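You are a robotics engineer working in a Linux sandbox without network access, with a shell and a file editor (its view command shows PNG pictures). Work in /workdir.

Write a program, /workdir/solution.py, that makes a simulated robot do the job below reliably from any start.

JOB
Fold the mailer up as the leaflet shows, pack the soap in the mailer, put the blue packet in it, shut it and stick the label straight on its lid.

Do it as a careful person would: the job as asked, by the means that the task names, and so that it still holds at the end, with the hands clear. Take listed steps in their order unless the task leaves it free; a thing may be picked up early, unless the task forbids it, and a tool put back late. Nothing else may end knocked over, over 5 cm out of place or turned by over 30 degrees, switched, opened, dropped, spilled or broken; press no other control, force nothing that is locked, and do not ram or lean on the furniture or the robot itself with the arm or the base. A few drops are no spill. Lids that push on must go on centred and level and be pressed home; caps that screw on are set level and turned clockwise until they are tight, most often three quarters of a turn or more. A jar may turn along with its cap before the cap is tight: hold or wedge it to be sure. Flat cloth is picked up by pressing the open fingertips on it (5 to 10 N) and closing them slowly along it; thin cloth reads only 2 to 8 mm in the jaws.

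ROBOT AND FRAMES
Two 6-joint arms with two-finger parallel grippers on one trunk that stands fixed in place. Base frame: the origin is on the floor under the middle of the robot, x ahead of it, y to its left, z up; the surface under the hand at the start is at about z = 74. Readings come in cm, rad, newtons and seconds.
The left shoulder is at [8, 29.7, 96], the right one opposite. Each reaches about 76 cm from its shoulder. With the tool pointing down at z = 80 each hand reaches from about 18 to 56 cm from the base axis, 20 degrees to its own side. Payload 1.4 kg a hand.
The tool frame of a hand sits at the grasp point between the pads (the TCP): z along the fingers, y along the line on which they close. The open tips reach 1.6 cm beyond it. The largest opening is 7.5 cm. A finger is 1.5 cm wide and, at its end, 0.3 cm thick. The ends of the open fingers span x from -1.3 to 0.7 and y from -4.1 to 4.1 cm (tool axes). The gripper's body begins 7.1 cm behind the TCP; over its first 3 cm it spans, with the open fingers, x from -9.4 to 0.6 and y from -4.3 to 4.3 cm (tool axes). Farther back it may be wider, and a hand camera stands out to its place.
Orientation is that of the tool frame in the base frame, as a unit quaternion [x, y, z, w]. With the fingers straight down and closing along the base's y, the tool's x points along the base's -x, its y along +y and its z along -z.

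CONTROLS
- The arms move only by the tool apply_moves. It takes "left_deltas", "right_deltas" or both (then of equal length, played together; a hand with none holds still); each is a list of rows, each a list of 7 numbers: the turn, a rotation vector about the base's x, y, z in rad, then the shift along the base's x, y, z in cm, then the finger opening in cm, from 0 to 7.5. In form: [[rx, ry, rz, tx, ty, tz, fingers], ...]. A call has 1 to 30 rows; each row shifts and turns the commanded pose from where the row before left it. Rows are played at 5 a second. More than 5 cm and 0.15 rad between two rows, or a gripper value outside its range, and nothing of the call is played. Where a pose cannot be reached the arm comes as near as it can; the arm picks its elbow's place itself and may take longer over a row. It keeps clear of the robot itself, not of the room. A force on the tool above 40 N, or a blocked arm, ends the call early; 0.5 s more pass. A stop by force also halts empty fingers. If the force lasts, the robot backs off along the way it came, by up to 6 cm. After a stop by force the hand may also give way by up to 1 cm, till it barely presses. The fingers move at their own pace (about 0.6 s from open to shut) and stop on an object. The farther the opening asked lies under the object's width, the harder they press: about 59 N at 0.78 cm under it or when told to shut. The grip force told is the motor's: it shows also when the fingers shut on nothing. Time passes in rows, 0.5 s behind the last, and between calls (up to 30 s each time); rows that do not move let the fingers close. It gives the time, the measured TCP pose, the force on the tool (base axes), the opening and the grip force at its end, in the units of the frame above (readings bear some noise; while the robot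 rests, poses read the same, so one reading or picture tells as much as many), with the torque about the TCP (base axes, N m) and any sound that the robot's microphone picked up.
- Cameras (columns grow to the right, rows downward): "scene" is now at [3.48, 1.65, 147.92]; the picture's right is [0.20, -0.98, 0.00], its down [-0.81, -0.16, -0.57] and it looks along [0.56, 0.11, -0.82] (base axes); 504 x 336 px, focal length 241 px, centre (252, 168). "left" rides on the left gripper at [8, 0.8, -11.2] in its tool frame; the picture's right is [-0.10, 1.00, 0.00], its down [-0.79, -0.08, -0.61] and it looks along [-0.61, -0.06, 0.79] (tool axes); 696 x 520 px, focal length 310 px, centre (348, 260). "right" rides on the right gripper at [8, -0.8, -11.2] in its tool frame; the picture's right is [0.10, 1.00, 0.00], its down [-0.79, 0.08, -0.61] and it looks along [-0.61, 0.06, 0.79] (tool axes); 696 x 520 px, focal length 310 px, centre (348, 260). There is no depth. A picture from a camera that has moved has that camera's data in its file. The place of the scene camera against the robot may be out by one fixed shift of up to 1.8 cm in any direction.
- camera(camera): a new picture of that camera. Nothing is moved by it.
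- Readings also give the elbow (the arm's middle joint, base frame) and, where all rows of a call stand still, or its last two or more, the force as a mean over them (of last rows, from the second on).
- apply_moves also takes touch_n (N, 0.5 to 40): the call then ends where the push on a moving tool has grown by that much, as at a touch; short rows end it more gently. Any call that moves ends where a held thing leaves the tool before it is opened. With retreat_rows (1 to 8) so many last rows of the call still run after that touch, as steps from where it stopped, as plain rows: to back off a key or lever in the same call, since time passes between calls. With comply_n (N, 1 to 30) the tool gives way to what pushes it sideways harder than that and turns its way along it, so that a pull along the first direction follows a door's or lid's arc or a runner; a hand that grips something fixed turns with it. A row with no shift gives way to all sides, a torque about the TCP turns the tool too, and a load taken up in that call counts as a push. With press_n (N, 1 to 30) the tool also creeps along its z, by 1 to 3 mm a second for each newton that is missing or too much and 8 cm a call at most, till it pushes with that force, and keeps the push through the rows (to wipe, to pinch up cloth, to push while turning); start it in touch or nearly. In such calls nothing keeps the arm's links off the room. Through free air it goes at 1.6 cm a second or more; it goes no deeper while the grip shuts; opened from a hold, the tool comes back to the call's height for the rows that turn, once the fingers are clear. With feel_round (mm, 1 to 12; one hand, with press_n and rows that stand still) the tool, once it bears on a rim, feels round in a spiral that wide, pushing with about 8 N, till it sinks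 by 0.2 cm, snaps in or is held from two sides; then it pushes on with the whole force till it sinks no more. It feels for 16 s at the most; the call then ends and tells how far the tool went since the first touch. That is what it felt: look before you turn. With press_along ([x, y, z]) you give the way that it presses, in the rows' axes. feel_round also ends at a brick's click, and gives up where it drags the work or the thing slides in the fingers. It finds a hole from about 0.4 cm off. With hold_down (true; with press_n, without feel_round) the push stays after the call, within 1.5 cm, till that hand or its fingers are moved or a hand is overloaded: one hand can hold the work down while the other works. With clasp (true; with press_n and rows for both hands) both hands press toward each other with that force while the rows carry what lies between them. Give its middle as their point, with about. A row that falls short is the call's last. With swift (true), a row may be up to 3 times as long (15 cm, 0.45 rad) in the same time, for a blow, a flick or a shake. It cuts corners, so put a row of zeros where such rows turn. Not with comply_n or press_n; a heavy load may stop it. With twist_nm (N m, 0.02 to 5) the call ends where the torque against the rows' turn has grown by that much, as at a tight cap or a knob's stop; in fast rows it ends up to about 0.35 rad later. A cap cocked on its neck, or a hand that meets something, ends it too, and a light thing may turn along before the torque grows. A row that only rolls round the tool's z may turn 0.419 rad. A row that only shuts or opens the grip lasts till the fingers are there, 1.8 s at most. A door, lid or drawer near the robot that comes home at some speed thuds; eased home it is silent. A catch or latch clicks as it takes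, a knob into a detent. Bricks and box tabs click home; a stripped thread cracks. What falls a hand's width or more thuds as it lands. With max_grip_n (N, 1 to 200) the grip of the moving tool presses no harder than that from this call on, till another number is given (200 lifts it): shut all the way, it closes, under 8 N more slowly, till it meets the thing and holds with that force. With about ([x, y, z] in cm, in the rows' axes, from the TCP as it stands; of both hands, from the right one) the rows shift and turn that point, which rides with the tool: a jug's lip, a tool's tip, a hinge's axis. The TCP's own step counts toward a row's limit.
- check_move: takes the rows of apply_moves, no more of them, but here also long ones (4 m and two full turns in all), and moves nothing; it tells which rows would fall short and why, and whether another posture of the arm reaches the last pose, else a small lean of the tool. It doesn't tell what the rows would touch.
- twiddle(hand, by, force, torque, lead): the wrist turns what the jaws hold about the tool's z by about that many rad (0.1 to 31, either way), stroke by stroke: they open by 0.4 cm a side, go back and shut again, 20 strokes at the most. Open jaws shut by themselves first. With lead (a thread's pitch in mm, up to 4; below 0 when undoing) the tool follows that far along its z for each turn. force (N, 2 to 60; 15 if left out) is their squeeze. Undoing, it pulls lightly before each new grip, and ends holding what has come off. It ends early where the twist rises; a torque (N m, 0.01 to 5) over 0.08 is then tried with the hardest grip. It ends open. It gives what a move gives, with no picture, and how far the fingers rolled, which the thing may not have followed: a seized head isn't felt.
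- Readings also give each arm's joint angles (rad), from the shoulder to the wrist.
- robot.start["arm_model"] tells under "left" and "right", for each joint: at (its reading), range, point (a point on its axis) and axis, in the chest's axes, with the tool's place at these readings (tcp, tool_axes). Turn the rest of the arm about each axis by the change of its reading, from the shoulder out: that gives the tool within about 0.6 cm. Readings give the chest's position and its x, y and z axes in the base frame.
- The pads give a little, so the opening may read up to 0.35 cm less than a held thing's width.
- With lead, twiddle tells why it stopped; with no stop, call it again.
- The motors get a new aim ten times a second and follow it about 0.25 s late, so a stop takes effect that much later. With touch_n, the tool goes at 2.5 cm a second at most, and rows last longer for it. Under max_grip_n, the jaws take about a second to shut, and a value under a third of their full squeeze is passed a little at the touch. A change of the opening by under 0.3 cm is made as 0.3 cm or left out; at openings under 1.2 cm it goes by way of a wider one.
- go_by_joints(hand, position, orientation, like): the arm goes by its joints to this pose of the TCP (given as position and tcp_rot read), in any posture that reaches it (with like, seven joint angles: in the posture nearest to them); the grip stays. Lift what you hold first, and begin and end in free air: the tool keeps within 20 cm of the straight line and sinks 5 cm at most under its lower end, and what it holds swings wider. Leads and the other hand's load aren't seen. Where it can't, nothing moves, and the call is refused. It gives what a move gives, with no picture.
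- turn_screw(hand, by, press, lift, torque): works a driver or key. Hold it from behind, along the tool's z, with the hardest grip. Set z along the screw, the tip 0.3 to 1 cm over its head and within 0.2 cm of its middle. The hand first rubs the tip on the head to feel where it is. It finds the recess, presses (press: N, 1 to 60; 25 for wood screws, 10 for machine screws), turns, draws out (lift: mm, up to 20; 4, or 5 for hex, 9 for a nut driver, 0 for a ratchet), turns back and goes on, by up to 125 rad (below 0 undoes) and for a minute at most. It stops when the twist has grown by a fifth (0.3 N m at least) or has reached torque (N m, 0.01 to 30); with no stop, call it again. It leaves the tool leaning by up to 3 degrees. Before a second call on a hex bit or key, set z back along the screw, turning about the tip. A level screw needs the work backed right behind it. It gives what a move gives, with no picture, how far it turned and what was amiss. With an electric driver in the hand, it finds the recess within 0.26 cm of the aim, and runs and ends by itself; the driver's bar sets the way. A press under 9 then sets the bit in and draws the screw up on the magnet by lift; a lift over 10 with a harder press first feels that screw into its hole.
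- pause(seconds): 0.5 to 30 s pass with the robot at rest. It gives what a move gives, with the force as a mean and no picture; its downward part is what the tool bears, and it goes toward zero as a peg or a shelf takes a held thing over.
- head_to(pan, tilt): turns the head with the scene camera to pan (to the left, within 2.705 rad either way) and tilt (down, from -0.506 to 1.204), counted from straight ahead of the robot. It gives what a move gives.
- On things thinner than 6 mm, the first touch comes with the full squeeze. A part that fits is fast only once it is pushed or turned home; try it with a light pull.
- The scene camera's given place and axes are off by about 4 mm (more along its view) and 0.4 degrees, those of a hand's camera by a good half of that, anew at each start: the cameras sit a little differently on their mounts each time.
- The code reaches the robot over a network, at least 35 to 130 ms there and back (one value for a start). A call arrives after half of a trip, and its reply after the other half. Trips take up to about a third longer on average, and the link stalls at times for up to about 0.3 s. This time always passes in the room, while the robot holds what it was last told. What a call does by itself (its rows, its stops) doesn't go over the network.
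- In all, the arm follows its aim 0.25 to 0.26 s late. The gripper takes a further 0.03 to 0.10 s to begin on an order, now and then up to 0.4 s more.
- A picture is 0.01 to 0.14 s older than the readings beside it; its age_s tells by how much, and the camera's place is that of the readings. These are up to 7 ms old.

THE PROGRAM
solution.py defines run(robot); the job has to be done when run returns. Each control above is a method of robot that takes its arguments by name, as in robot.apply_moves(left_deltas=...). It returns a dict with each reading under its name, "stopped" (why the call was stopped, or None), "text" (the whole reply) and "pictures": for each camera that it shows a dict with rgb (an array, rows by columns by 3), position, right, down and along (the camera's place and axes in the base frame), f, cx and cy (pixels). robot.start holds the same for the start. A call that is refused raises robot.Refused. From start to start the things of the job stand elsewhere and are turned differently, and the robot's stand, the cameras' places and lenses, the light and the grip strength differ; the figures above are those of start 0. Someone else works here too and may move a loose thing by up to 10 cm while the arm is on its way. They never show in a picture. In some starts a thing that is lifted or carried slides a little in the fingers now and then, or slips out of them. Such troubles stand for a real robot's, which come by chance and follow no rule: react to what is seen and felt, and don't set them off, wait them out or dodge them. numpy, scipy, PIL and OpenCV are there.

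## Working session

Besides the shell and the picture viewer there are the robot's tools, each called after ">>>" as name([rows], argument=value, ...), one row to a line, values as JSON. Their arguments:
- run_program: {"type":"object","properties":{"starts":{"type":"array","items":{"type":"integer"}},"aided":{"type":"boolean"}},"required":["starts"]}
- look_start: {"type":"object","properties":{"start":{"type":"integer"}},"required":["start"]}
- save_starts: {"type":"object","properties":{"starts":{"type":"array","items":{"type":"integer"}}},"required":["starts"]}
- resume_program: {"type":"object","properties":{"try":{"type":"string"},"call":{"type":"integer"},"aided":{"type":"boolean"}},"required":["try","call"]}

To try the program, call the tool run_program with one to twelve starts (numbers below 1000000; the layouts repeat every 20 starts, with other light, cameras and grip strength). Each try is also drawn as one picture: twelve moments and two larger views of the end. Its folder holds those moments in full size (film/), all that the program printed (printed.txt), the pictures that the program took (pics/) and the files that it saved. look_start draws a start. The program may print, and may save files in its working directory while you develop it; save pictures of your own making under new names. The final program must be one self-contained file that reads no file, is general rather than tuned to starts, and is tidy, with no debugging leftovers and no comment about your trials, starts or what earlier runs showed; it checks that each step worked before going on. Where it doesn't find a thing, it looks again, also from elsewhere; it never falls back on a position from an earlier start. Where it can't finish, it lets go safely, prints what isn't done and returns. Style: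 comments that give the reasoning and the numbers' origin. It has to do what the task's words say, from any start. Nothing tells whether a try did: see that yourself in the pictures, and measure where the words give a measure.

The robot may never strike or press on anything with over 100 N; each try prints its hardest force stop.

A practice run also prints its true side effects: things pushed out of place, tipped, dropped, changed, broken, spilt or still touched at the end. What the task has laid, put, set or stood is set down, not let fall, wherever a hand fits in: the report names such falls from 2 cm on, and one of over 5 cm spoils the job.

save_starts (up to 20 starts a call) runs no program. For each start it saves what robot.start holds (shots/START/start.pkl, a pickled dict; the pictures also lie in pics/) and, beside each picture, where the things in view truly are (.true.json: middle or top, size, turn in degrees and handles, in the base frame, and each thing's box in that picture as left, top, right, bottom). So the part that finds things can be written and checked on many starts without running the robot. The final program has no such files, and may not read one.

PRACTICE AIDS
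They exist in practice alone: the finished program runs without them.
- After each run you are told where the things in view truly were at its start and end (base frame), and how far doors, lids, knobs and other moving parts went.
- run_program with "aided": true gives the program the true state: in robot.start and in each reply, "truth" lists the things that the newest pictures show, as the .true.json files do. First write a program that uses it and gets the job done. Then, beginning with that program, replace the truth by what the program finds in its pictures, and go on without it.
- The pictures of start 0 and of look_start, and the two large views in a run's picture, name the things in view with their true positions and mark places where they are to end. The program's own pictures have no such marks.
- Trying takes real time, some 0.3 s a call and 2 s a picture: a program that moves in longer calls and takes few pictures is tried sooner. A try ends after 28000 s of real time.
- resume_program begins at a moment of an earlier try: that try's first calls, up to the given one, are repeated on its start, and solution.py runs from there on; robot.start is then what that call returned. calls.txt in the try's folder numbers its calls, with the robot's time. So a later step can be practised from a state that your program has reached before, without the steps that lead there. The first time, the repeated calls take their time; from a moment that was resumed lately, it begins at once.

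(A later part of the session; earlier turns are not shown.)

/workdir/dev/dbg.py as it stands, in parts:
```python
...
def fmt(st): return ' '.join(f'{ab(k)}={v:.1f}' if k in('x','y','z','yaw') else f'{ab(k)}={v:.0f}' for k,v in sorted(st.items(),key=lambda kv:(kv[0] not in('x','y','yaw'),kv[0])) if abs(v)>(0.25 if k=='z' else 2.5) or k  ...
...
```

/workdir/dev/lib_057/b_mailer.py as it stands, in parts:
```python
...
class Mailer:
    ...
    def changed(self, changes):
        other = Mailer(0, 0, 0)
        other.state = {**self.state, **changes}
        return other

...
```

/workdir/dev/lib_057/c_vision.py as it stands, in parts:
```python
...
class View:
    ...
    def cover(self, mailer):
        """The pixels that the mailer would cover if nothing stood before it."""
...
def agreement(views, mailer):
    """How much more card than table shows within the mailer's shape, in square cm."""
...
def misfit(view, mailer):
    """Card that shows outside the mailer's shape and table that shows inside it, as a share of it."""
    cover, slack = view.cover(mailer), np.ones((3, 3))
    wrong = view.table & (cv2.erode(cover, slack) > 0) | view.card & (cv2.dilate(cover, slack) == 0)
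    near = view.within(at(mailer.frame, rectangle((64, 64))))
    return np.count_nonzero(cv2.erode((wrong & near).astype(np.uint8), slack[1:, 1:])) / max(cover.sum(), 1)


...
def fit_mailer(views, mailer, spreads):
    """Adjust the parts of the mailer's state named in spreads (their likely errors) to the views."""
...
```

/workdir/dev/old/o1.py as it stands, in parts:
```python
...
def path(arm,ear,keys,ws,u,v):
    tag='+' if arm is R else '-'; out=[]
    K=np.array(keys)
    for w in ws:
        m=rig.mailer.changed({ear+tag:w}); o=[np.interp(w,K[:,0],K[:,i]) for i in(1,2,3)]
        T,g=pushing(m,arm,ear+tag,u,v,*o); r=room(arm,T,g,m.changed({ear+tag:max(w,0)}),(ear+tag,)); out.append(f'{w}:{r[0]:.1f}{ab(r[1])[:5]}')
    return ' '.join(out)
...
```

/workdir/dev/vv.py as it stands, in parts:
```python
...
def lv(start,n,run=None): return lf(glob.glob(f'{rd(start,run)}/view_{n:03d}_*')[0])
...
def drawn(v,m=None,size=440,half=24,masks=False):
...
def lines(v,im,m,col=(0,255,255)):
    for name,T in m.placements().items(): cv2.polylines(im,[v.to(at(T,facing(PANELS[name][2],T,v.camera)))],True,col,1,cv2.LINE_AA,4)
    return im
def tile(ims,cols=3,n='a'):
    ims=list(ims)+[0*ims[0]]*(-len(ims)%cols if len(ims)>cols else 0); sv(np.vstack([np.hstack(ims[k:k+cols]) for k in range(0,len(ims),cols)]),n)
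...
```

```bash
cd /workdir && cat dev/lib/d_room.py dev/lib/d_things.py dev/dbg.py dev/mk.sh dev/rs dev/vv.py
```

```text
# --------------------------------------------------------------------------- keeping clear

HEEL, TOE = -0.85, 0.7      # a fingertip's corners along the tool's x; the toe is on the camera's side


def _hand_balls():
    """Balls (x, y, z, radius, finger) that fill the shut hand, in the tool's frame."""
    balls = []
    for h in (0.2, 0.7, 1.3, 2.0, 2.8, 3.7, 4.7, 5.9, 7.2):        # height over the fingertips
        r = (0.27 + 0.28 * h) / 2
        back = np.interp(h, [0, 1, 3, 5, 8.7], [HEEL, -1.2, -3.0, -5.5, -9.4])
        for x in np.linspace(back + r, TOE - r, int((TOE - back) / (r + 0.35)) + 1):
            balls += [(x, side * r, TIP - h, r, side) for side in (1, -1)]
    balls += [(x, y, -8.6, 1.7, 0) for x in np.linspace(-8, -0.8, 4) for y in np.linspace(-2.9, 2.9, 4)]
    balls += [(-4.4, 0, z, 3.5, 0) for z in (-11.5, -14, -16.6)]                      # motor
    balls += [(x, 0, -13, 1.1, 0) for x in (0, 2, 4, 6)] + [(8.6, 0, -12.2, 2.3, 0)]    # camera
    return np.array(balls)


HAND_BALLS = _hand_balls()
LINK_RADII = [3.5] * 2 + [4.3] * 8      # the wrist's motor, which juts out, and the forearm
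# How much of the usual 2 cm margin each ball is let off, as the fingers taper toward the work.
TOUCHING = np.r_[np.clip(2.2 - 0.25 * (TIP - HAND_BALLS[:, 2]), 0, 2), np.zeros(len(LINK_RADII))]


def arm_balls(arm, T, gap):
    """Balls (x, y, z, radius) that fill the hand and the forearm with the tool at T."""
    hand = HAND_BALLS[:, :3] + np.outer(HAND_BALLS[:, 4], [0, gap / 2, 0])
    _, elbow, wrist, knuckle, _ = arm.frames(arm.joints(T))
    links = at(knuckle, [(-7, 0, 0), (-4, 0, 0), (0, 0, -arm.WRIST / 2)]), np.linspace(wrist[:3, 3], elbow[:3, 3], 7)
    return np.c_[np.vstack([at(T, hand), *links]), np.r_[HAND_BALLS[:, 3], LINK_RADII]]


def _panel_sides():
    """For each panel, the lines (normal, offset) round its convex hull."""
    sides = {}
    for name, (_, _, outline) in PANELS.items():
        hull = cv2.convexHull(outline.astype(np.float32))[:, 0]
        normals = unit((np.roll(hull, -1, 0) - hull)[:, ::-1] * [1, -1])
        sides[name] = normals, (normals * hull).sum(1)
    return sides


PANEL_SIDES = _panel_sides()


def panel_gaps(mailer, balls):
    """name -> each ball's distance from that panel."""
    gaps = {}
    for name, T in mailer.placements().items():
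        p = at(inv(T), balls[..., :3])
        normals, offsets = PANEL_SIDES[name]
        beside = np.maximum((p[..., :2] @ normals.T - offsets).max(-1), 0)
        gaps[name] = np.hypot(beside, np.maximum(np.abs(p[..., 2] - CARD / 2) - CARD / 2, 0)) - balls[..., 3]
    return gaps


class Block:
    """A box given by the pose of the middle of its underside, and its size."""

    def __init__(self, frame, size):
        self.frame, self.size = frame, np.array(size, float)

    def corners(self):
        foot = rectangle(self.size)
        return at(self.frame, np.vstack([foot, foot + self.size[2] * UP]))

    def gaps(self, balls):
        p = at(inv(self.frame), balls[..., :3]) - [0, 0, self.size[2] / 2]
        beyond = np.abs(p) - self.size / 2
        return np.linalg.norm(np.maximum(beyond, 0), axis=-1) + np.minimum(beyond.max(-1), 0) - balls[..., 3]


TRUNK = Block(shift(6, 0, 83.3), (20, 80, 6))       # the plate that carries the arms


def ball_gaps(balls, others):
    return (cdist(balls[:, :3], others[:, :3]) - others[:, 3]).min(1) - balls[:, 3]


# --------------------------------------------------------------------------- the other things
# Sizes as measured in top views.

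SIZES = {"soap": (8.5, 5.2, 1.9), "packet": (6.0, 4.2, 1.7), "feeder": (12.0, 11.8, 7.5)}
LABEL = (5.0, 7.5)
FEEDER_FROM_LABEL = shift(y=4.56)       # the label's barcode end juts out 2.4 cm over the feeder


def rim_pattern(size, step, within, without):
    """+1 on a strip inside a rectangle's edge, -1 on a strip outside it."""
    grid = stencil(np.hypot(*size[:2]) / 2 + 1.5 * without, step)
    inner, edge, outer = (grid.draw(rectangle(size, grow - step / 2)) for grow in (-within, 0, without))
    return 2 * edge - inner - outer


def find_rectangle(top_view, size, grid, yaws):
    """Match a rectangle to the votes that top_view(grid) gives: roughly first, then finely."""
    _, (x, y, yaw) = match(top_view(grid), grid, rim_pattern(size, grid.step, 0.7, 1.2), yaws)
    grid = Grid((x, y), (7.5, 7.5), 0.07)
    score, place = match(top_view(grid), grid, rim_pattern(size, grid.step, 0.45, 0.6), yaw + np.arange(-7, 7.1, 0.5))
    return score, on_table(*place)


def find_goods(view, name, grid=TABLE_MAP, base=0.0, skip=()):
    """The pose of the soap or the packet, lying at the given height over the table, or None.

    skip holds blocks whose tops must not be taken for it.
    """
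    top = TABLE + base + SIZES[name][2]
    # Print and glare on the packet are pale, so pale counts as packet where blue is next to it.
    span = 2 * int(1.5 * view.f / (view.camera[2, 3] - top)) + 1
    bluish = cv2.blur(view.blue.astype(np.float32), (span, span)) > 0.04
    mask = (view.blue | view.pale & bluish if name == "packet" else view.pale & ~bluish).astype(np.uint8)
    for block in skip:
        mask[view.within(block.corners())] = 0
    mask = cv2.morphologyEx(mask, cv2.MORPH_CLOSE, np.ones((span, span)))      # fills the soap's green panel

    def votes(grid):
        seen = view.top_view(mask, grid, top)
        if name == "packet":        # its sides are blue too; only its footprint is covered at both heights
            seen = np.minimum(seen, view.top_view(mask, grid, TABLE + base))
        return 2 * seen - 1

    score, place = find_rectangle(votes, SIZES[name], grid, range(0, 180, 6))
    view.score = score
    return shift(z=base) @ place if score > 0.42 else None


def find_feeder(view):
    """The feeder's rough pose: a dark square with the white label on its edge."""
    votes = view.top_view(1.0 * (view.pale & (view.light > 0.2)) - view.dark, TABLE_MAP, TABLE + SIZES["feeder"][2])
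    grid = stencil(13, TABLE_MAP.step)
    label, top = grid.draw(rectangle(LABEL, -0.3)), grid.draw(at(FEEDER_FROM_LABEL, rectangle(SIZES["feeder"], -0.3)))
    score, place = match(votes, TABLE_MAP, label - top * (1 - label), range(-180, 180, 6))
    view.score = score
    return on_table(*place) @ FEEDER_FROM_LABEL if score > 0.55 else None


def find_label(view, near, height):
    """The pose, at table height, of the label that lies at the given height near a known pose."""
    def votes(grid):
        # It is the brightest thing about: split halfway between it and what lies round it.
        light = view.top_view(np.exp(view.light) * ~(view.table | view.card), grid, TABLE + height)
        return np.clip(4 * light / max(np.percentile(light, 98), 1.0) - 2.6, -1, 1)

    score, place = find_rectangle(votes, LABEL, Grid(near[:2, 3], (10, 10), 0.2), yaw_of(near) + np.arange(-30, 31, 5))
    view.score = score
    return place if score > 0.5 else None


def table_outline(view):
    """The outline of the table top, as far as it is in view."""
    top = cv2.morphologyEx(view.top_view(view.table, TABLE_MAP, TABLE), cv2.MORPH_OPEN, np.ones((7, 7)))
    return cv2.convexHull(TABLE_MAP.xy[top > 0.5].astype(np.float32))[:, 0]


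def find_clutter(view, mailer, known):
    """Blocks round whatever else is on the table."""
    hidden = view.cover(mailer)
    for block in known:
        hidden[view.within(block.corners())] = 1
    other = view.top_view(~view.table & (cv2.dilate(hidden, np.ones((7, 7))) == 0), TABLE_MAP, TABLE)
    other = cv2.morphologyEx(other * TABLE_MAP.draw(table_outline(view)), cv2.MORPH_OPEN, np.ones((7, 7)))
    count, parts = cv2.connectedComponents((other > 0.5).astype(np.uint8))
    pale = view.top_view(view.pale, TABLE_MAP, TABLE)
    blocks = []
    for part in range(1, count):
        hull = cv2.convexHull(TABLE_MAP.xy[parts == part].astype(np.float32))
        corners = cv2.approxPolyDP(hull, 0.6, True)[:, 0]
        # A tall thing's image leans away from the camera; its foot is the side toward the robot.
        foot = min(np.roll(corners, -1, 0) - corners, key=lambda side: side[1])
        turned = rz(np.degrees(np.arctan2(foot[1], foot[0])))
        p = hull[:, 0] @ turned[:2, :2]
        frame, (width, depth) = turned @ shift(*(p.min(0) + p.max(0)) / 2, TABLE), np.ptp(p, axis=0)
        if pale[parts == part].mean() > 0.5 and width > 20:     # the leaflet: 30 cm tall, and leaning back
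            blocks.append(Block(frame @ shift(y=-depth / 2) @ rx(-18) @ shift(y=depth / 2), (width, depth, 30)))
        else:                                                   # folded washing and the like
            blocks.append(Block(frame, (width, depth, 6)))
    return blocks




# ======== DEBUG ========
import pickle, os, time, sys, traceback
np.set_printoptions(precision=2,suppress=True,linewidth=220)
DRY=False; RESUME=None; UNTIL=99; LAST={}; SEEN=set(); PATCH=None
def log(*a):
    a=[round(float(x),2) if isinstance(x,(float,np.floating)) else x for x in a]
    if DRY: return print(*a) if '!!' in str(a[0]) or DRY>1 else None
    with open('log.txt','a') as f: print(*a,file=f)
TN={'front wall':'front','back wall':'back','lid':'lid','tuck flap':'tuck'}
for _s,_t in(('right','+'),('left','-')):
    for _a,_b in(('front ear','front ear'),('back ear','back ear'),('lid wing','wing'),('outer wall','side'),('wall top','rim'),('inner wall','inner')): TN[_s+' '+_a]=_b+_t
def truth(reply):
    o={}; piv={}
    for t in reply.get('truth',[]):
        if t['name']=='mailer': o.update(x=t['centre'][0],y=t['centre'][1],yaw=t['yaw'],tilt=t['tilt'],z=round(t['centre'][2]-74.15,2))
        elif t['name'][7:] in TN: o[TN[t['name'][7:]]]=t['now']; piv[TN[t['name'][7:]]]=t['pivot']
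    if 'x' in o and len(piv)>3 and o['tilt']<2:
        pl=Mailer(0,0,0).changed({k:o[k] for k in piv}).placements(); A=[[0,0]]; B=[[o['x'],o['y']]]
        for k,p in piv.items():
            par,h,_=PANELS[k]; q=par; ok=True
            while q!='floor': ok&=q in piv; q=PANELS[q][0]
            if ok: A.append(at(pl[par],h[:3,3]+[0,15.435 if 'wing' in k else 7.8 if 'back ear' in k else -7.8 if 'front ear' in k else 0,0])[:2]); B.append(p[:2])
        A=np.array(A)@[1,1j]; B=np.array(B)@[1,1j]; r=np.sum((B-B.mean())*np.conj(A-A.mean()))+150*np.exp(1j*np.radians(o['yaw'])); r/=abs(r); c=B.mean()-r*A.mean()
        o.update(x=c.real,y=c.imag,yaw=np.degrees(np.angle(r)))
    return o
def ab(k): return k.replace('front ear','fe').replace('back ear','be')
def fmt(st): return ' '.join(f'{ab(k)}={v:.1f}' if k in('x','y','z','yaw') else f'{ab(k)}={v:.0f}' for k,v in sorted(st.items(),key=lambda kv:(kv[0] not in('x','y','yaw'),kv[0])) if abs(v)>(0.25 if k=='z' else 2.5) or k in('x','y'))
def where(skip=('follow','go','move','travel','approach','push','feel','settle','see','look','overview','<lambda>','rep','where','carry','pinch','press','lift_off','rest','choose','wait')):
    f=sys._getframe(1); via=''
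    while f.f_code.co_name in skip: via=f.f_code.co_name; f=f.f_back
    return f'{f.f_code.co_name}:{f.f_lineno-f.f_code.co_firstlineno} {via}'
def others(reply):
    return {t['name'].replace('blue ','').replace('label f','f'):(*t['centre'],t['yaw'],t['tilt']) for t in reply.get('truth') or [] if t['name'] in('soap','blue packet','label','label feeder')}
def changes(L):
    t=truth(L); c={k:v for k,v in t.items() if abs(v-LAST.get(k,0))>(0.35 if k in'xyz' else 1.9)}; LAST.update(c)
    o={k:v for k,v in others(L).items() if np.abs((np.array(v)-LAST.get(k,0))*[1,1,1,.15,.1]).max()>0.35}; LAST.update(o)
    return [f'{ab(k)}={v:.1f}' if k in'xyz' else f'{ab(k)}={v:.0f}' for k,v in c.items()]+[k+'='+','.join(f'{x:g}' for x in v) for k,v in o.items()]
def rep(rig,*arms):
    L=rig.reply; s=''
    if 'push' in where() and not DRY:
        s+=' tip'+','.join(f'{x:.1f}' for x in rig.fingertip(arms[0]))+' hold'+','.join(f'{x:.1f}' for x in rig.fingertip(rig.other(arms[0])))
        s+=''.join(' piv'+','.join(f'{x:.1f}' for x in at(inv(arms[0].anchor),t['pivot'])) for t in L.get('truth',[]) if t['name']=='mailer tuck flap')
    for a in arms:
        d,w=step_between(a.command,a.reading); s+=' '+a.name[0].upper()
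        if np.abs(d).max()>0.35: s+=' e'+','.join(f'{x:.1f}' for x in d)
        if np.abs(a.force).max()>3.5: s+=' F'+','.join(f'{x:.0f}' for x in a.force)
        if abs(a.gap-a.gap_command)>0.12: s+=f' g{a.gap}'
    log(f"{L.get('time'):.0f} {where()}{s} |",*changes(L))
class Spy:
    def __init__(s,robot,n=0): s._r=robot; s.start=robot.start; s.Refused=robot.Refused; s.n=n; s.cam={}
    def __getattr__(s,k):
        f=getattr(s._r,k)
        def g(**kw):
            s.n+=1; r=f(**kw)
            if k=='camera': s.cam=r
            for l in r['text'].split('\n'):
                if l and not l.startswith(('left_','right_','left ','right ','time','chest','head')) and k!='camera' and 'changed by as much' not in l:
                    key=re.sub(r'[\d.]+','',l)[:60]; log('   TEXT',l[:70] if key in SEEN else l[:260]); SEEN.add(key)
            return r
        return g
def keep(rig,k):
    d={a:b for a,b in rig.__dict__.items() if a not in('robot','left','right','arms','mailer','blocks','reply')}
    pickle.dump(dict(n=rig.robot.n,d=d,ms=rig.mailer and rig.mailer.state,blocks={k:(b.frame,b.size) for k,b in rig.blocks.items()},reply={k:v for k,v in rig.reply.items() if k!='pictures'},arms={a.name:dict(a.__dict__) for a in rig.arms}),open(f'keep_{k}.pkl','wb'))
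def restore(robot,path):
    d=pickle.load(open(path,'rb'))
    rig=Rig.__new__(Rig); rig.__dict__.update(d['d']); rig.robot=Spy(robot,d['n']); rig.reply=d['reply']; rig.mailer=Mailer(0,0,0).changed(d['ms']) if d['ms'] else None; rig.blocks={k:Block(*v) for k,v in d['blocks'].items()}
    rig.left,rig.right=rig.arms=Arm.__new__(Arm),Arm.__new__(Arm)
    for a,n in zip(rig.arms,('left','right')): a.__dict__.update(d['arms'][n])
    for k,b in rig.blocks.items():
        if b.size[2]==27: rig.blocks[k]=Block(b.frame@shift(y=-b.size[1]/2)@rx(-18)@shift(y=b.size[1]/2),(*b.size[:2],30))
    return rig
def near(rig,arm,T,gap,n=3,skip=()):
    g=rig.gaps(arm,arm_balls(arm,T,gap)); B=np.vstack([HAND_BALLS,np.full((10,5),-30)])
    return f'slack {arm.slack(T):.2f} '+' '.join(f"{ab(k)}:{g[k].min():.1f}@{B[g[k].argmin(),0]:.0f},{TIP-B[g[k].argmin(),2]:.0f}" for k in sorted(g,key=lambda k:g[k].min()) [:n+len(skip)] if k not in skip)
_R={k:getattr(Rig,k) for k in('follow','see','look','overview','wait')}
def follow(s,ways,speed=10.0,**o):
    for arm,way in ways.items():
        worst=(9,'')
        for T,g in way:
            if T is None: continue
            g=arm.gap_command if g is None else g
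            G=s.gaps(arm,arm_balls(arm,T,g)); G['table']=G['table'][len(HAND_BALLS)-24:]; G['trunk']=G['trunk']+.5; G['arm']=G['arm']+1
            for k in G:
                if k not in PANELS and not(k=='arm' and len(ways)>1): worst=min(worst,(G[k].min(),k))
            worst=min(worst,(10*arm.slack(T),'slack'))
        if worst[0]<0: log(f'   !! {arm.name} {worst[1]} {worst[0]:.1f}',where())
    r=_R['follow'](s,ways,speed,**o); rep(s,*ways); return r
def wait(s,seconds=.5): _R['wait'](s,seconds); rep(s)
def store(rig,v,tag):
    pickle.dump(dict(png=cv2.imencode('.png',v.rgb.astype(np.uint8))[1],camera=v.camera,f=v.f,cx=v.centre[0]+.5,cy=v.centre[1]+.5,truth=rig.robot.cam.get('truth'),ms=rig.mailer and rig.mailer.state,table=rig.table,where=where(('store','look','overview','see','<lambda>'))),open(f'view_{rig.robot.n:03d}_{tag}.pkl','wb'))
    VIEWS.append((v,rig.robot.cam,f'{rig.robot.n}{tag[0]}')); return v
VIEWS=[]
def look(s,arm): return store(s,_R['look'](s,arm),arm.name)
def overview(s,pan=PANS[0]): return store(s,_R['overview'](s,pan),'scene')
def see(s,loose=(),guesses=({},)):
    VIEWS.clear(); t0=time.process_time()
    try: return _R['see'](s,loose,guesses)
    finally:
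        t=truth(VIEWS[0][1]); t['rock']=t.get('tilt',0); m=s.mailer
        keys=['x','y','yaw',*dict.fromkeys([*loose,*(k for g in guesses for k in g)])]
        log(f'   SEE {where()[:-4]}',','.join(v[2] for v in VIEWS),*[f'{ab(k)}={m[k]:.{int(k in "xy")}f}'+(f'({wrap(m[k]-t[k]):+.{int(k in ("x","y","yaw"))}f})' if k in t and 'x' in t else '') for k in keys],f'mis={misfit(VIEWS[0][0],m):.3f} {time.process_time()-t0:.0f}s |',*changes(VIEWS[0][1]))
for _f in(follow,see,look,overview,wait): setattr(Rig,_f.__name__,_f)
def _found(f):
    def g(view,*a,**k):
        r=f(view,*a,**k); log('   FIND',f.__name__[5:],a[0] if a and isinstance(a[0],str) else '',VIEWS[-1][2] if VIEWS else '',getattr(view,'score',0),None if r is None else np.round([r[0,3],r[1,3],yaw_of(r)],1),'|',*(changes(VIEWS[-1][1]) if VIEWS else ())); return r
    return g
def attempt(rig,name,step):
    k=[n for n,_ in STEPS].index(name)
    for t in range(1 if DRY else TRIES):
        if not DRY: keep(rig,f'{k}'+'bcdefg'[:t][-1:])
        log(f'STEP {k} {name} call {rig.robot.n} t={rig.reply["time"]:.0f} real={time.time()-T0:.0f}')
        try:
            step(rig); log('DONE',fmt({a:b for a,b in LAST.items() if np.isscalar(b)})); return True
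        except (Failed,rig.robot.Refused) as why:
            log('!! TROUBLE',k,why,[f'{f.name}' for f in traceback.extract_tb(sys.exc_info()[2])[1:]],fmt({a:b for a,b in LAST.items() if np.isscalar(b)}))
            let_go(rig)
    return False
TRIES=3; T0=time.time()
def run(robot):
    global find_goods,find_label,find_feeder,T0
    T0=time.time(); find_goods,find_label,find_feeder=map(_found,(find_goods,find_label,find_feeder))
    try:
        global RESUME
        if isinstance(RESUME,list):
            def far(f):
                r=pickle.load(open(f,'rb'))['reply']; return sum(np.abs(np.array(r[k])-robot.start[k]).sum() for k in('left_position','right_position'))+.3*abs(r['time']-robot.start['time'])
            RESUME=min(RESUME,key=far); log('RESUME',RESUME,far(RESUME))
        rig=restore(robot,RESUME) if RESUME else Rig(Spy(robot)); k0=int(re.search(r'keep_(\d+)',RESUME)[1]) if RESUME else 0
        if PATCH: PATCH(rig)
        for k,(name,step) in enumerate(STEPS):
            if k0<=k<=UNTIL:
                if not attempt(rig,name,step): return log('GAVE UP')
                if k==0: log('SITES',*[f'{n}={T[0,3]:.0f},{T[1,3]:.0f},{yaw_of(T):.0f}' for n,T in rig.sites.items()]); log('BLOCKS',*[f'{n}={b.frame[0,3]:.0f},{b.frame[1,3]:.0f},{yaw_of(b.frame):.0f}/'+'x'.join(f'{x:.0f}' for x in b.size) for n,b in rig.blocks.items()])
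                if k==UNTIL: keep(rig,k+1); log('UNTIL call',rig.robot.n)
        log('END',rig.reply['time'],'real',round(time.time()-T0))
    except Exception: log('!! CRASH',''.join(traceback.format_exc().splitlines(True)[-8:]))
#!/bin/bash
# mk.sh ["python lines appended"]
cd /workdir; cat dev/lib/*.py dev/dbg.py > solution.py; for l in "$@"; do echo "$l" >> solution.py; done; python3 -c "import solution"
#!/usr/bin/env python3
"""rs RUN:START:K ... ["py line" ...]: build for resuming; prints try and call"""
import sys,re,pickle,subprocess
fs=[];ls=[]
for a in sys.argv[1:]:
    if re.fullmatch(r'\d+:\d+:\w+',a):
        r,s,k=a.split(':'); f=f'/workdir/runs/{int(r):03d}_start{s}/keep_{k}.pkl'; fs.append(f); print(f'{int(r):03d}_start{s}',pickle.load(open(f,'rb'))['n'])
    else: ls.append(a)
subprocess.run(['/workdir/dev/mk.sh',f'RESUME={fs}',*ls])
import sys;sys.path.insert(0,'/workdir')
from solution import *
import glob
from PIL import Image
def rd(start,run=None): return sorted(glob.glob(f'/workdir/runs/{run:03d}_start{start}' if run else f'/workdir/runs/*_start{start}'))[-1]
def lv(start,n,run=None): return lf(glob.glob(f'{rd(start,run)}/view_{n:03d}_*')[0])
def lf(f):
    d=pickle.load(open(f,'rb'))
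    if 'png' in d: d['rgb']=cv2.imdecode(d['png'],1)
    v=View(d,d['camera']); v.truth=truth(dict(truth=d['truth'] or [])); v.things={t['name']:t for t in d['truth'] or []}; v.file=f; v.where=d.get('where')
    v.m=Mailer(0,0,0).changed(d['ms']) if d.get('ms') else None
    if d.get('table') is not None: v.keep_to(d['table'])
    return v
def sv(im,n='a'): Image.fromarray(np.clip(im,0,255).astype(np.uint8)).save(f'/workdir/v/{n}.png')
def drawn(v,m=None,size=440,half=24,masks=False):
    im=v.rgb.copy(); m=m or v.m
    if masks: im=0.5*im+127*np.dstack([v.card|v.pale,v.table|v.pale,v.blue|v.pale])
    if 'scene' in v.file and m is not None and half:
        c=v.pixels(m.frame[:3,3]+[3,0,4]); r=half*v.f/np.linalg.norm(v.camera[:3,3]-m.frame[:3,3]); k=size/2/r; o=np.array([size/2,size*3/8])-k*c
    else: k=size/im.shape[1]; o=np.zeros(2)
    im=cv2.warpAffine(im,np.array([[k,0,o[0]],[0,k,o[1]]]),(size,size*3//4),flags=cv2.INTER_CUBIC).clip(0,255).astype(np.uint8)
    v.to=lambda p:(16*(k*v.pixels(p)+o)).clip(-3e4,3e4).astype(np.int32)
    return im
def lines(v,im,m,col=(0,255,255)):
    for name,T in m.placements().items(): cv2.polylines(im,[v.to(at(T,facing(PANELS[name][2],T,v.camera)))],True,col,1,cv2.LINE_AA,4)
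    return im
def tile(ims,cols=3,n='a'):
    ims=list(ims)+[0*ims[0]]*(-len(ims)%cols if len(ims)>cols else 0); sv(np.vstack([np.hstack(ims[k:k+cols]) for k in range(0,len(ims),cols)]),n)
if __name__=='__main__':
    # vv.py START[:RUN] n n ... [m] [l] [sSIZE] [cCOLS]
    s,*r=map(int,sys.argv[1].split(':')); ims=[]; A=sys.argv[2:]; opt=lambda c,d:next((int(a[1:]) for a in A if a[0]==c),d)
    for n in [int(a) for a in A if a.isdigit()]:
        v=lv(s,n,*r); im=drawn(v,size=opt('s',440),half=opt('h',24),masks='m' in A)
        if 'l' in A: lines(v,im,v.m)
        if 'scene' not in v.file: im=np.ascontiguousarray(im[::-1,::-1])
        cv2.putText(im,str(n),(2,14),0,.5,(255,255,0),1); ims.append(im)
    tile(ims,opt('c',3))
```

```bash
cd /workdir && ls runs | tail -8 && dev/lg 37 2-2 200 58 | head -60
```

```text
057_start23
057_start34
058_start24
058_start25
058_start27
058_start29
058_start31
058_start37
STEP 2 folding the front wall call 73 t=144 real=178
   SEE slide_blank:4 74s x=27.9(-1.1) y=12.3(+0.0) yaw=-71(-0.3) mis=0.008 0s |
148 drag:19 travel L g1.72 |
   SEE drag:21 77s,78r x=27.9(-1.1) y=12.3(+0.1) yaw=-72(-0.3) mis=0.008 0s |
162 drag:23 follow L e2.2,-0.2,-0.2 F3,0,6 R e-0.6,-0.5,-0.2 | y=13.1 yaw=-54
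163 drag:25 follow L e0.1,0.0,-0.4 R e-0.1,-0.4,-0.5 |
   SEE slide_blank:4 82s,83r x=28.0(-1.2) y=13.2(+0.1) yaw=-54(-0.3) mis=0.003 0s |
176 drag:19 travel R e0.1,0.0,0.5 |
   SEE drag:21 87s,88l,89r x=27.9(-1.3) y=13.2(+0.1) yaw=-54(-0.5) mis=0.004 0s |
182 drag:23 follow L e1.6,0.1,-0.2 F4,-0,7 R e-1.3,-0.4,-0.4 F-3,-2,5 | x=29.4 yaw=-51
183 drag:25 follow L e0.2,0.2,-0.5 R e-0.1,0.0,-0.7 |
   SEE slide_blank:4 93s,94l,95r x=28.2(-1.2) y=13.2(+0.2) yaw=-52(-0.4) mis=0.006 1s |
194 hold:7 press R e-0.1,-0.1,-0.7 F-0,-1,27 |
   SEE lift_lid:10 100s,101r x=32.2(+2.8) y=10.0(-3.0) yaw=-36(+14.9) mis=0.059 0s |
204 lift_lid:19 move L e-1.2,0.8,-0.2 F-4,4,2 |
   SEE lift_lid:27 114s,115r x=37.9(+8.4) y=8.2(-4.8) yaw=-5(+46.5) back=-5(-5) mis=0.177 3s |
226 lift_lid:28 lift_off R e-0.1,-0.2,-2.5 |
!! TROUBLE 2 the lid did not come up ['fold_front', 'lift_lid'] x=29.4 y=13.1 yaw=-51.3
STEP 2 folding the front wall call 118 t=236 real=327
   SEE slide_blank:4 119s x=28.5(-1.0) y=13.1(+0.0) yaw=-52(-0.6) mis=0.008 1s |
240 lift_lid:6 approach L e0.4,0.3,0.1 |
248 hold:5 travel R e0.2,0.4,0.2 |
251 hold:7 press R e-0.2,-0.1,-0.7 F-2,-5,28 |
   SEE lift_lid:10 126s,127r x=28.5(-0.9) y=13.2(+0.2) yaw=-51(-0.2) mis=0.007 0s |
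261 lift_lid:19 move L e-0.9,1.1,-0.3 F-3,5,0 |
264 lift_lid:20 move L | back=3
275 lift_lid:22 move L e0.2,0.6,-0.2 | tuck=2 back=57 lid=12
280 lift_lid:24 move L | back=22 lid=0
   SEE lift_lid:27 140s,141r x=28.9(-0.6) y=13.1(+0.1) yaw=-50(+1.2) back=20(-2) mis=0.006 1s |
282 lift_lid:28 lift_off R e-0.3,-0.2,-2.6 |
299 fold_front:12 go L | x=29.8 tilt=20 z=1.9 back=20
   SEE fold_front:15 147s,148l,149r x=28.4(-1.4) y=13.2(-0.1) yaw=-52(+0.3) back=18(-2) rock=18(-2) mis=0.008 1s |
302 fold_front:17 move R e-0.3,-0.6,-0.5 | tilt=12 z=1.1 front=2 back=12
303 fold_front:18 lift_off L | y=13.6 tilt=14 back=17
309 fold_front:19 approach L | x=30.2
312 fold_front:20 pinch R e0.4,0.0,-0.1 | x=31.8 y=14.7 yaw=-47 tilt=0 z=0.1
!! TROUBLE 2 the front wall was missed ['fold_front', 'pinch'] x=31.8 y=14.7 yaw=-46.8 back=17
GAVE UP
```

```bash
cd /workdir && dev/lg 25 2-3 200 58 | tail -32
```

```text
261 drag:23 follow L e-1.5,0.9,-0.3 F-3,2,5 R e1.5,0.7,-0.4 F2,0,6 | yaw=-58
262 drag:25 follow L e-0.2,0.1,-0.4 R e-0.0,0.1,-0.9 |
   SEE slide_blank:4 163s,164l,165r x=33.8(-0.5) y=5.1(+0.4) yaw=-57(+0.5) mis=0.000 1s |
270 lift_lid:6 approach L e0.0,-0.4,-0.1 |
275 hold:7 press R e-0.3,-0.5,-0.7 F-1,-2,29 |
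   SEE lift_lid:10 171s,172r x=33.8(-0.4) y=5.0(+0.4) yaw=-58(+0.3) mis=0.000 0s |
286 lift_lid:19 move L e-0.9,1.4,-0.3 F-3,6,0 |
289 lift_lid:20 move L e-0.7,1.5,-0.5 F1,4,-2 | back=24 lid=12
291 lift_lid:21 move L | back=4 lid=-1
300 lift_lid:22 move L e-0.0,0.7,-0.4 | back=60 lid=12
304 lift_lid:24 move L | back=24 lid=1
   SEE lift_lid:27 185s,186r x=35.3(+1.1) y=2.7(-1.9) yaw=-49(+9.3) back=29(+4) mis=0.039 1s |
307 lift_lid:28 lift_off R e-0.0,-0.2,-2.7 |
327 fold_front:12 go L | tilt=24 z=2.1
   SEE fold_front:15 192s,193l,194r x=33.6(-1.1) y=5.3(+0.4) yaw=-58(-0.2) back=23(-1) rock=24(-0) mis=0.000 1s |
344 fold_front:20 pinch R e0.6,0.6,0.9 g0.28 | tilt=14 z=1.2 front=51 back=22
346 fold_front:26 move R e-0.0,0.3,0.5 g0.28 | x=35.6 y=5.8 tilt=9 z=0.8 front=78
348 fold_front:28 carry R e0.5,0.3,0.5 g0.28 | y=4.5 yaw=-99
351 fold_front:30 feel R g0.28 | tilt=0 z=0.1 front=87
352 fold_front:30 feel R g0.28 |
356 fold_front:32 move R e0.0,0.3,0.7 F3,2,6 g0.3 | tilt=3 front=141 fe+=-6 fe-=-6
367 fold_front:33 wait | x=35.2 fe+=-12 fe-=-12
371 fold_front:34 move R g0.28 | x=34.7 tilt=1 front=89 fe+=-1 fe-=-1
372 fold_front:35 move R | x=35.1 tilt=20 z=1.8 front=85
374 fold_front:36 move R | tilt=22
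   SEE fold_front:38 209s,210r x=37.0(+1.8) y=6.8(+2.5) yaw=-99(+0.2) front=71(-14) back=-6(-28) rock=-0(-22) mis=0.054 1s |
DONE x=35.1 y=4.5 yaw=-99.0 back=22 front=85 tilt=22 z=1.8
STEP 3 folding the back wall call 210 t=374 real=617
!! TROUBLE 3 a place is out of the left hand's reach ['fold_back', 'approach', 'travel'] x=35.1 y=4.5 yaw=-99.0 back=22 front=85 tilt=22 z=1.8
STEP 3 folding the back wall call 212 t=383 real=624
!! TROUBLE 3 a place is out of the left hand's reach ['fold_back', 'approach', 'travel'] x=35.1 y=4.5 yaw=-99.0 back=22 front=85 tilt=22 z=1.8
GAVE UP
```

```bash
cd /workdir && cat > dev/t5.py <<'EOF'
import sys; sys.path.insert(0,'/workdir/dev')
from vv import *
ims=[]
for s,ns in ((37,(101,115,127)),(25,(186,210,172))):
    for n in ns:
        v=lv(s,n,58)
        t=v.truth
        im=drawn(v,size=440,masks=False); im2=drawn(v,size=440,masks=True); lines(v,im2,v.m)
        ims.append(np.vstack([im,im2]))
        print(s,n,v.card.mean().round(3),v.table.mean().round(3))
tile(ims,3)
EOF
python3 dev/t5.py
```

```text
37 101 0.521 0.147
37 115 0.519 0.148
37 127 0.52 0.149
25 186 0.519 0.08
25 210 0.188 0.126
25 172 0.496 0.112
```

View /workdir/v/a.png

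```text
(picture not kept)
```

```bash
cd /workdir && cat > dev/t5.py <<'EOF'
import sys; sys.path.insert(0,'/workdir/dev')
from vv import *
ims=[]
for s,ns,loose,g in ((37,(100,101),[],{}),(25,(185,186),['back'],dict(back=24)),(25,(209,210),['front','back','rock'],dict(rock=23))):
    vs=[lv(s,n,58) for n in ns]; m=vs[0].m.changed(g); t=vs[0].truth
    sp={"x":1.,"y":1.,"yaw":4.,**dict.fromkeys(loose,6.)}
    print(s,ns,'prior',fmt(m.state),'| truth',fmt(t))
    for name,V in(('both',vs),('scene',vs[:1]),('hand',vs[1:])):
        f=fit_mailer(V,m,sp); print('  ',name,fmt(f.state),'agree prior',[round(agreement([v],m)) for v in vs],'fit',[round(agreement([v],f)) for v in vs],'mis',round(misfit(vs[0],m),3),round(misfit(vs[0],f),3))
    v=vs[1]; im=v.rgb*0.6+100*v.cover(m)[...,None]*np.array([0,0,1]); ims.append(cv2.resize(im,(440,330)))
tile(ims,3)
EOF
python3 dev/t5.py
```

```text
37 (100, 101) prior x=28.2 y=13.2 yaw=-51.7 | truth x=29.4 y=13.0 yaw=-51.4
   both x=32.2 y=10.0 yaw=-36.5 agree prior [563, 254] fit [514, 370] mis 0.007 0.059
   scene x=28.3 y=13.0 yaw=-51.5 agree prior [563, 254] fit [563, 257] mis 0.007 0.007
   hand x=29.2 y=13.8 yaw=-47.1 agree prior [563, 254] fit [542, 253] mis 0.007 0.017
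25 (185, 186) prior x=33.8 y=5.0 yaw=-57.7 back=24 | truth x=34.3 y=4.6 yaw=-58.1 back=24
   both x=33.9 y=5.1 yaw=-57.7 back=26 agree prior [571, 321] fit [571, 320] mis 0.0 0.0
   scene x=33.9 y=5.1 yaw=-57.7 back=25 agree prior [571, 321] fit [571, 320] mis 0.0 0.0
   hand x=33.8 y=5.0 yaw=-57.7 back=24 agree prior [571, 321] fit [571, 321] mis 0.0 0.0
25 (209, 210) prior x=34.5 y=5.0 yaw=-99.0 back=23 front=86 rock=23 | truth x=35.2 y=4.3 yaw=-99.0 back=22 front=85 tilt=22 z=1.9
   both x=34.4 y=4.9 yaw=-98.8 back=22 front=88 rock=22 agree prior [297, 461] fit [297, 458] mis 0.0 0.0
   scene x=34.4 y=4.8 yaw=-98.9 back=21 front=85 rock=22 agree prior [297, 461] fit [297, 456] mis 0.0 0.0
   hand x=34.7 y=8.8 yaw=-99.6 back=24 front=89 rock=27 agree prior [297, 461] fit [223, 545] mis 0.0 0.102
```

View /workdir/v/a.png

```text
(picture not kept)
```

```bash
cd /workdir && cat dev/ed.py && cat dev/dry.py | head -70 && cp -r dev/lib dev/lib_058
```

```text
L='/workdir/dev/lib/'
import glob
def _f(f): return glob.glob(L+f+'*.py')[0] if '/' not in f else f
def sub(f,a,b,n=1):
    f=_f(f); s=open(f).read(); assert a in s,(f,a); open(f,'w').write(s.replace(a,b) if n==0 else s.replace(a,b,n))
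def between(f,a,b,new):
    """replace from marker a up to (not including) marker b (None: end)"""
    f=_f(f); s=open(f).read(); i=s.index(a); j=len(s) if b is None else s.index(b,i+1); open(f,'w').write(s[:i]+new+s[j:])
"""dry.py layouts... : whole job with a fake robot; uses runs/*/keep_1.pkl of that layout if there is one"""
import sys,glob,json,pickle,time
sys.path.insert(0,'/workdir')
import solution as S
from solution import *
def things(s):
    o={}
    for f in glob.glob(f'/workdir/shots/{s}/pics/*.true.json'):
        for t in json.load(open(f))['things']: o[t['name']]=t
    return o
SD=set_down; DN=draw_near
class Ref(Exception): pass
class Fake:
    Refused=Ref
    def __init__(s,start): s.start=start; s.t=0
    def bind(s,rig): s.rig=rig; s.P={a.name:a.command.copy() for a in rig.arms}; s.g={a.name:a.gap_command for a in rig.arms}
    def reply(s,stop=None):
        stack=[f.name for f in S.traceback.extract_stack()]
        r=dict(text='heard: click' if 'lock_side' in stack else '',stopped=stop,time=round(s.t))
        for n,T in s.P.items(): r.update({n+'_tcp_rot':Rotation.from_matrix(T[:3,:3]).as_quat(),n+'_position':T[:3,3].copy(),n+'_ft_force':[0,0,0],n+'_finger_gap':max(s.g[n],s.width if n=='left' else .3,.9*('lock_side' in stack))})
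        return r
    width=.3
    def pause(s,seconds): s.t+=seconds; return s.reply()
    def apply_moves(s,**k):
        for a in s.rig.arms:
            for r in k.get(a.name+'_deltas',[]):
                assert np.linalg.norm(r[:3])<.15 and np.linalg.norm(r[3:6])<5 and 0<=r[6]<=7.5
                T=s.P[a.name]; s.P[a.name]=pose(cv2.Rodrigues(np.array(r[:3],float))[0]@T[:3,:3],T[:3,3]+r[3:6]); s.g[a.name]=r[6]
        s.t+=.6+.2*max(len(k.get(n+'_deltas',[])) for n in('left','right')); return s.reply()
def setup(s):
    robot=Fake(pickle.load(open(f'/workdir/shots/{s}/start.pkl','rb'))); th=things(s)
    W={n:on_table(*th[k]['centre'][:2],th[k]['yaw']) for n,k in(('soap','soap'),('packet','blue packet'),('label','label'))}; W['feeder']=W['label']@FEEDER_FROM_LABEL
    ks=[f for f in sorted(glob.glob('/workdir/runs/*/keep_1.pkl')) if int(f.split('start')[1].split('/')[0])%20==s]
    if ks: rig=restore(robot,ks[-1])
    else:
        rig=Rig(Spy(robot)); rig.mailer=Mailer(*th['mailer']['centre'][:2],th['mailer']['yaw']); rig.table=np.float32([[20,-50],[80,-50],[80,80],[20,80]])
        rig.blocks={n:Block(W[n],SIZES[n]) for n in SIZES}; rig.blocks['leaflet']=Block(on_table(max(72,rig.mailer['x']+30),0,0),(8,36,27))
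        for a in rig.arms: a.command=a.reading=rig.rest_pose(a); a.gap=a.gap_command=0
    robot.bind(rig)
    def see(r,loose=(),guesses=({},)): r.expect(guesses[0]); return r.mailer
    class V: camera=np.eye(4)
    def feel(r,arm,T,force,speed):
        fn=sys._getframe(1).f_code.co_name
        r.go(arm,shift(z=dict(lift_lid=.7,fold_front=2.2,pick_up=0,set_down=.5).get(fn,1.2))@T); return fn!='pick_up'
    def look_for(r,n): r.blocks[n]=Block(W[n],SIZES[n])
    def find_goods(v,n,*a,**k): robot.width=GOODS[n][2]; return W[n]
    def set_down(r,n,goal,f=SD):
        c=at(goal,r.left.load); W[n]=on_table(*c.mean(0)[:2],np.degrees(np.arctan2(*(c[0]-c[1])[1::-1]))); f(r,n,goal); robot.width=.3
        if sys._getframe(1).f_code.co_name!='pack': print('   aside',n,W[n][:2,3].round())
    def draw_near(r,n,p): W[n]=DN(r,n,p); print('   drawn',n); return W[n]
    S.draw_near=draw_near; Rig.see=see; Rig.look=Rig.overview=lambda *a:V(); Rig.feel=feel
    S.look_for=look_for; S.find_goods=find_goods; S.find_label=lambda v,near,h:near; S.set_down=set_down
    S.is_packed=lambda r,v,n: alike(W[n],r.mailer.frame,7,999)
    return rig
if __name__=='__main__':
  S.DRY=2 if '-v' in sys.argv else 1
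  for s in [int(a) for a in sys.argv[1:] if a!='-v']:
    t0=time.time(); rig=setup(s)
    rig.sites={name:choose_site(rig,*stage) for name,stage in stages(rig).items()}
    print('LAYOUT',s,f'{time.time()-t0:.0f}s',*[f'{n}={T[0,3]:.0f},{T[1,3]:.0f},{yaw_of(T):.0f}' for n,T in rig.sites.items()])
    for name,step in STEPS[1:]:
        if not attempt(rig,name,step): break
    print('   end',rig.reply['time'],f'cpu {time.time()-t0:.0f}s')
```

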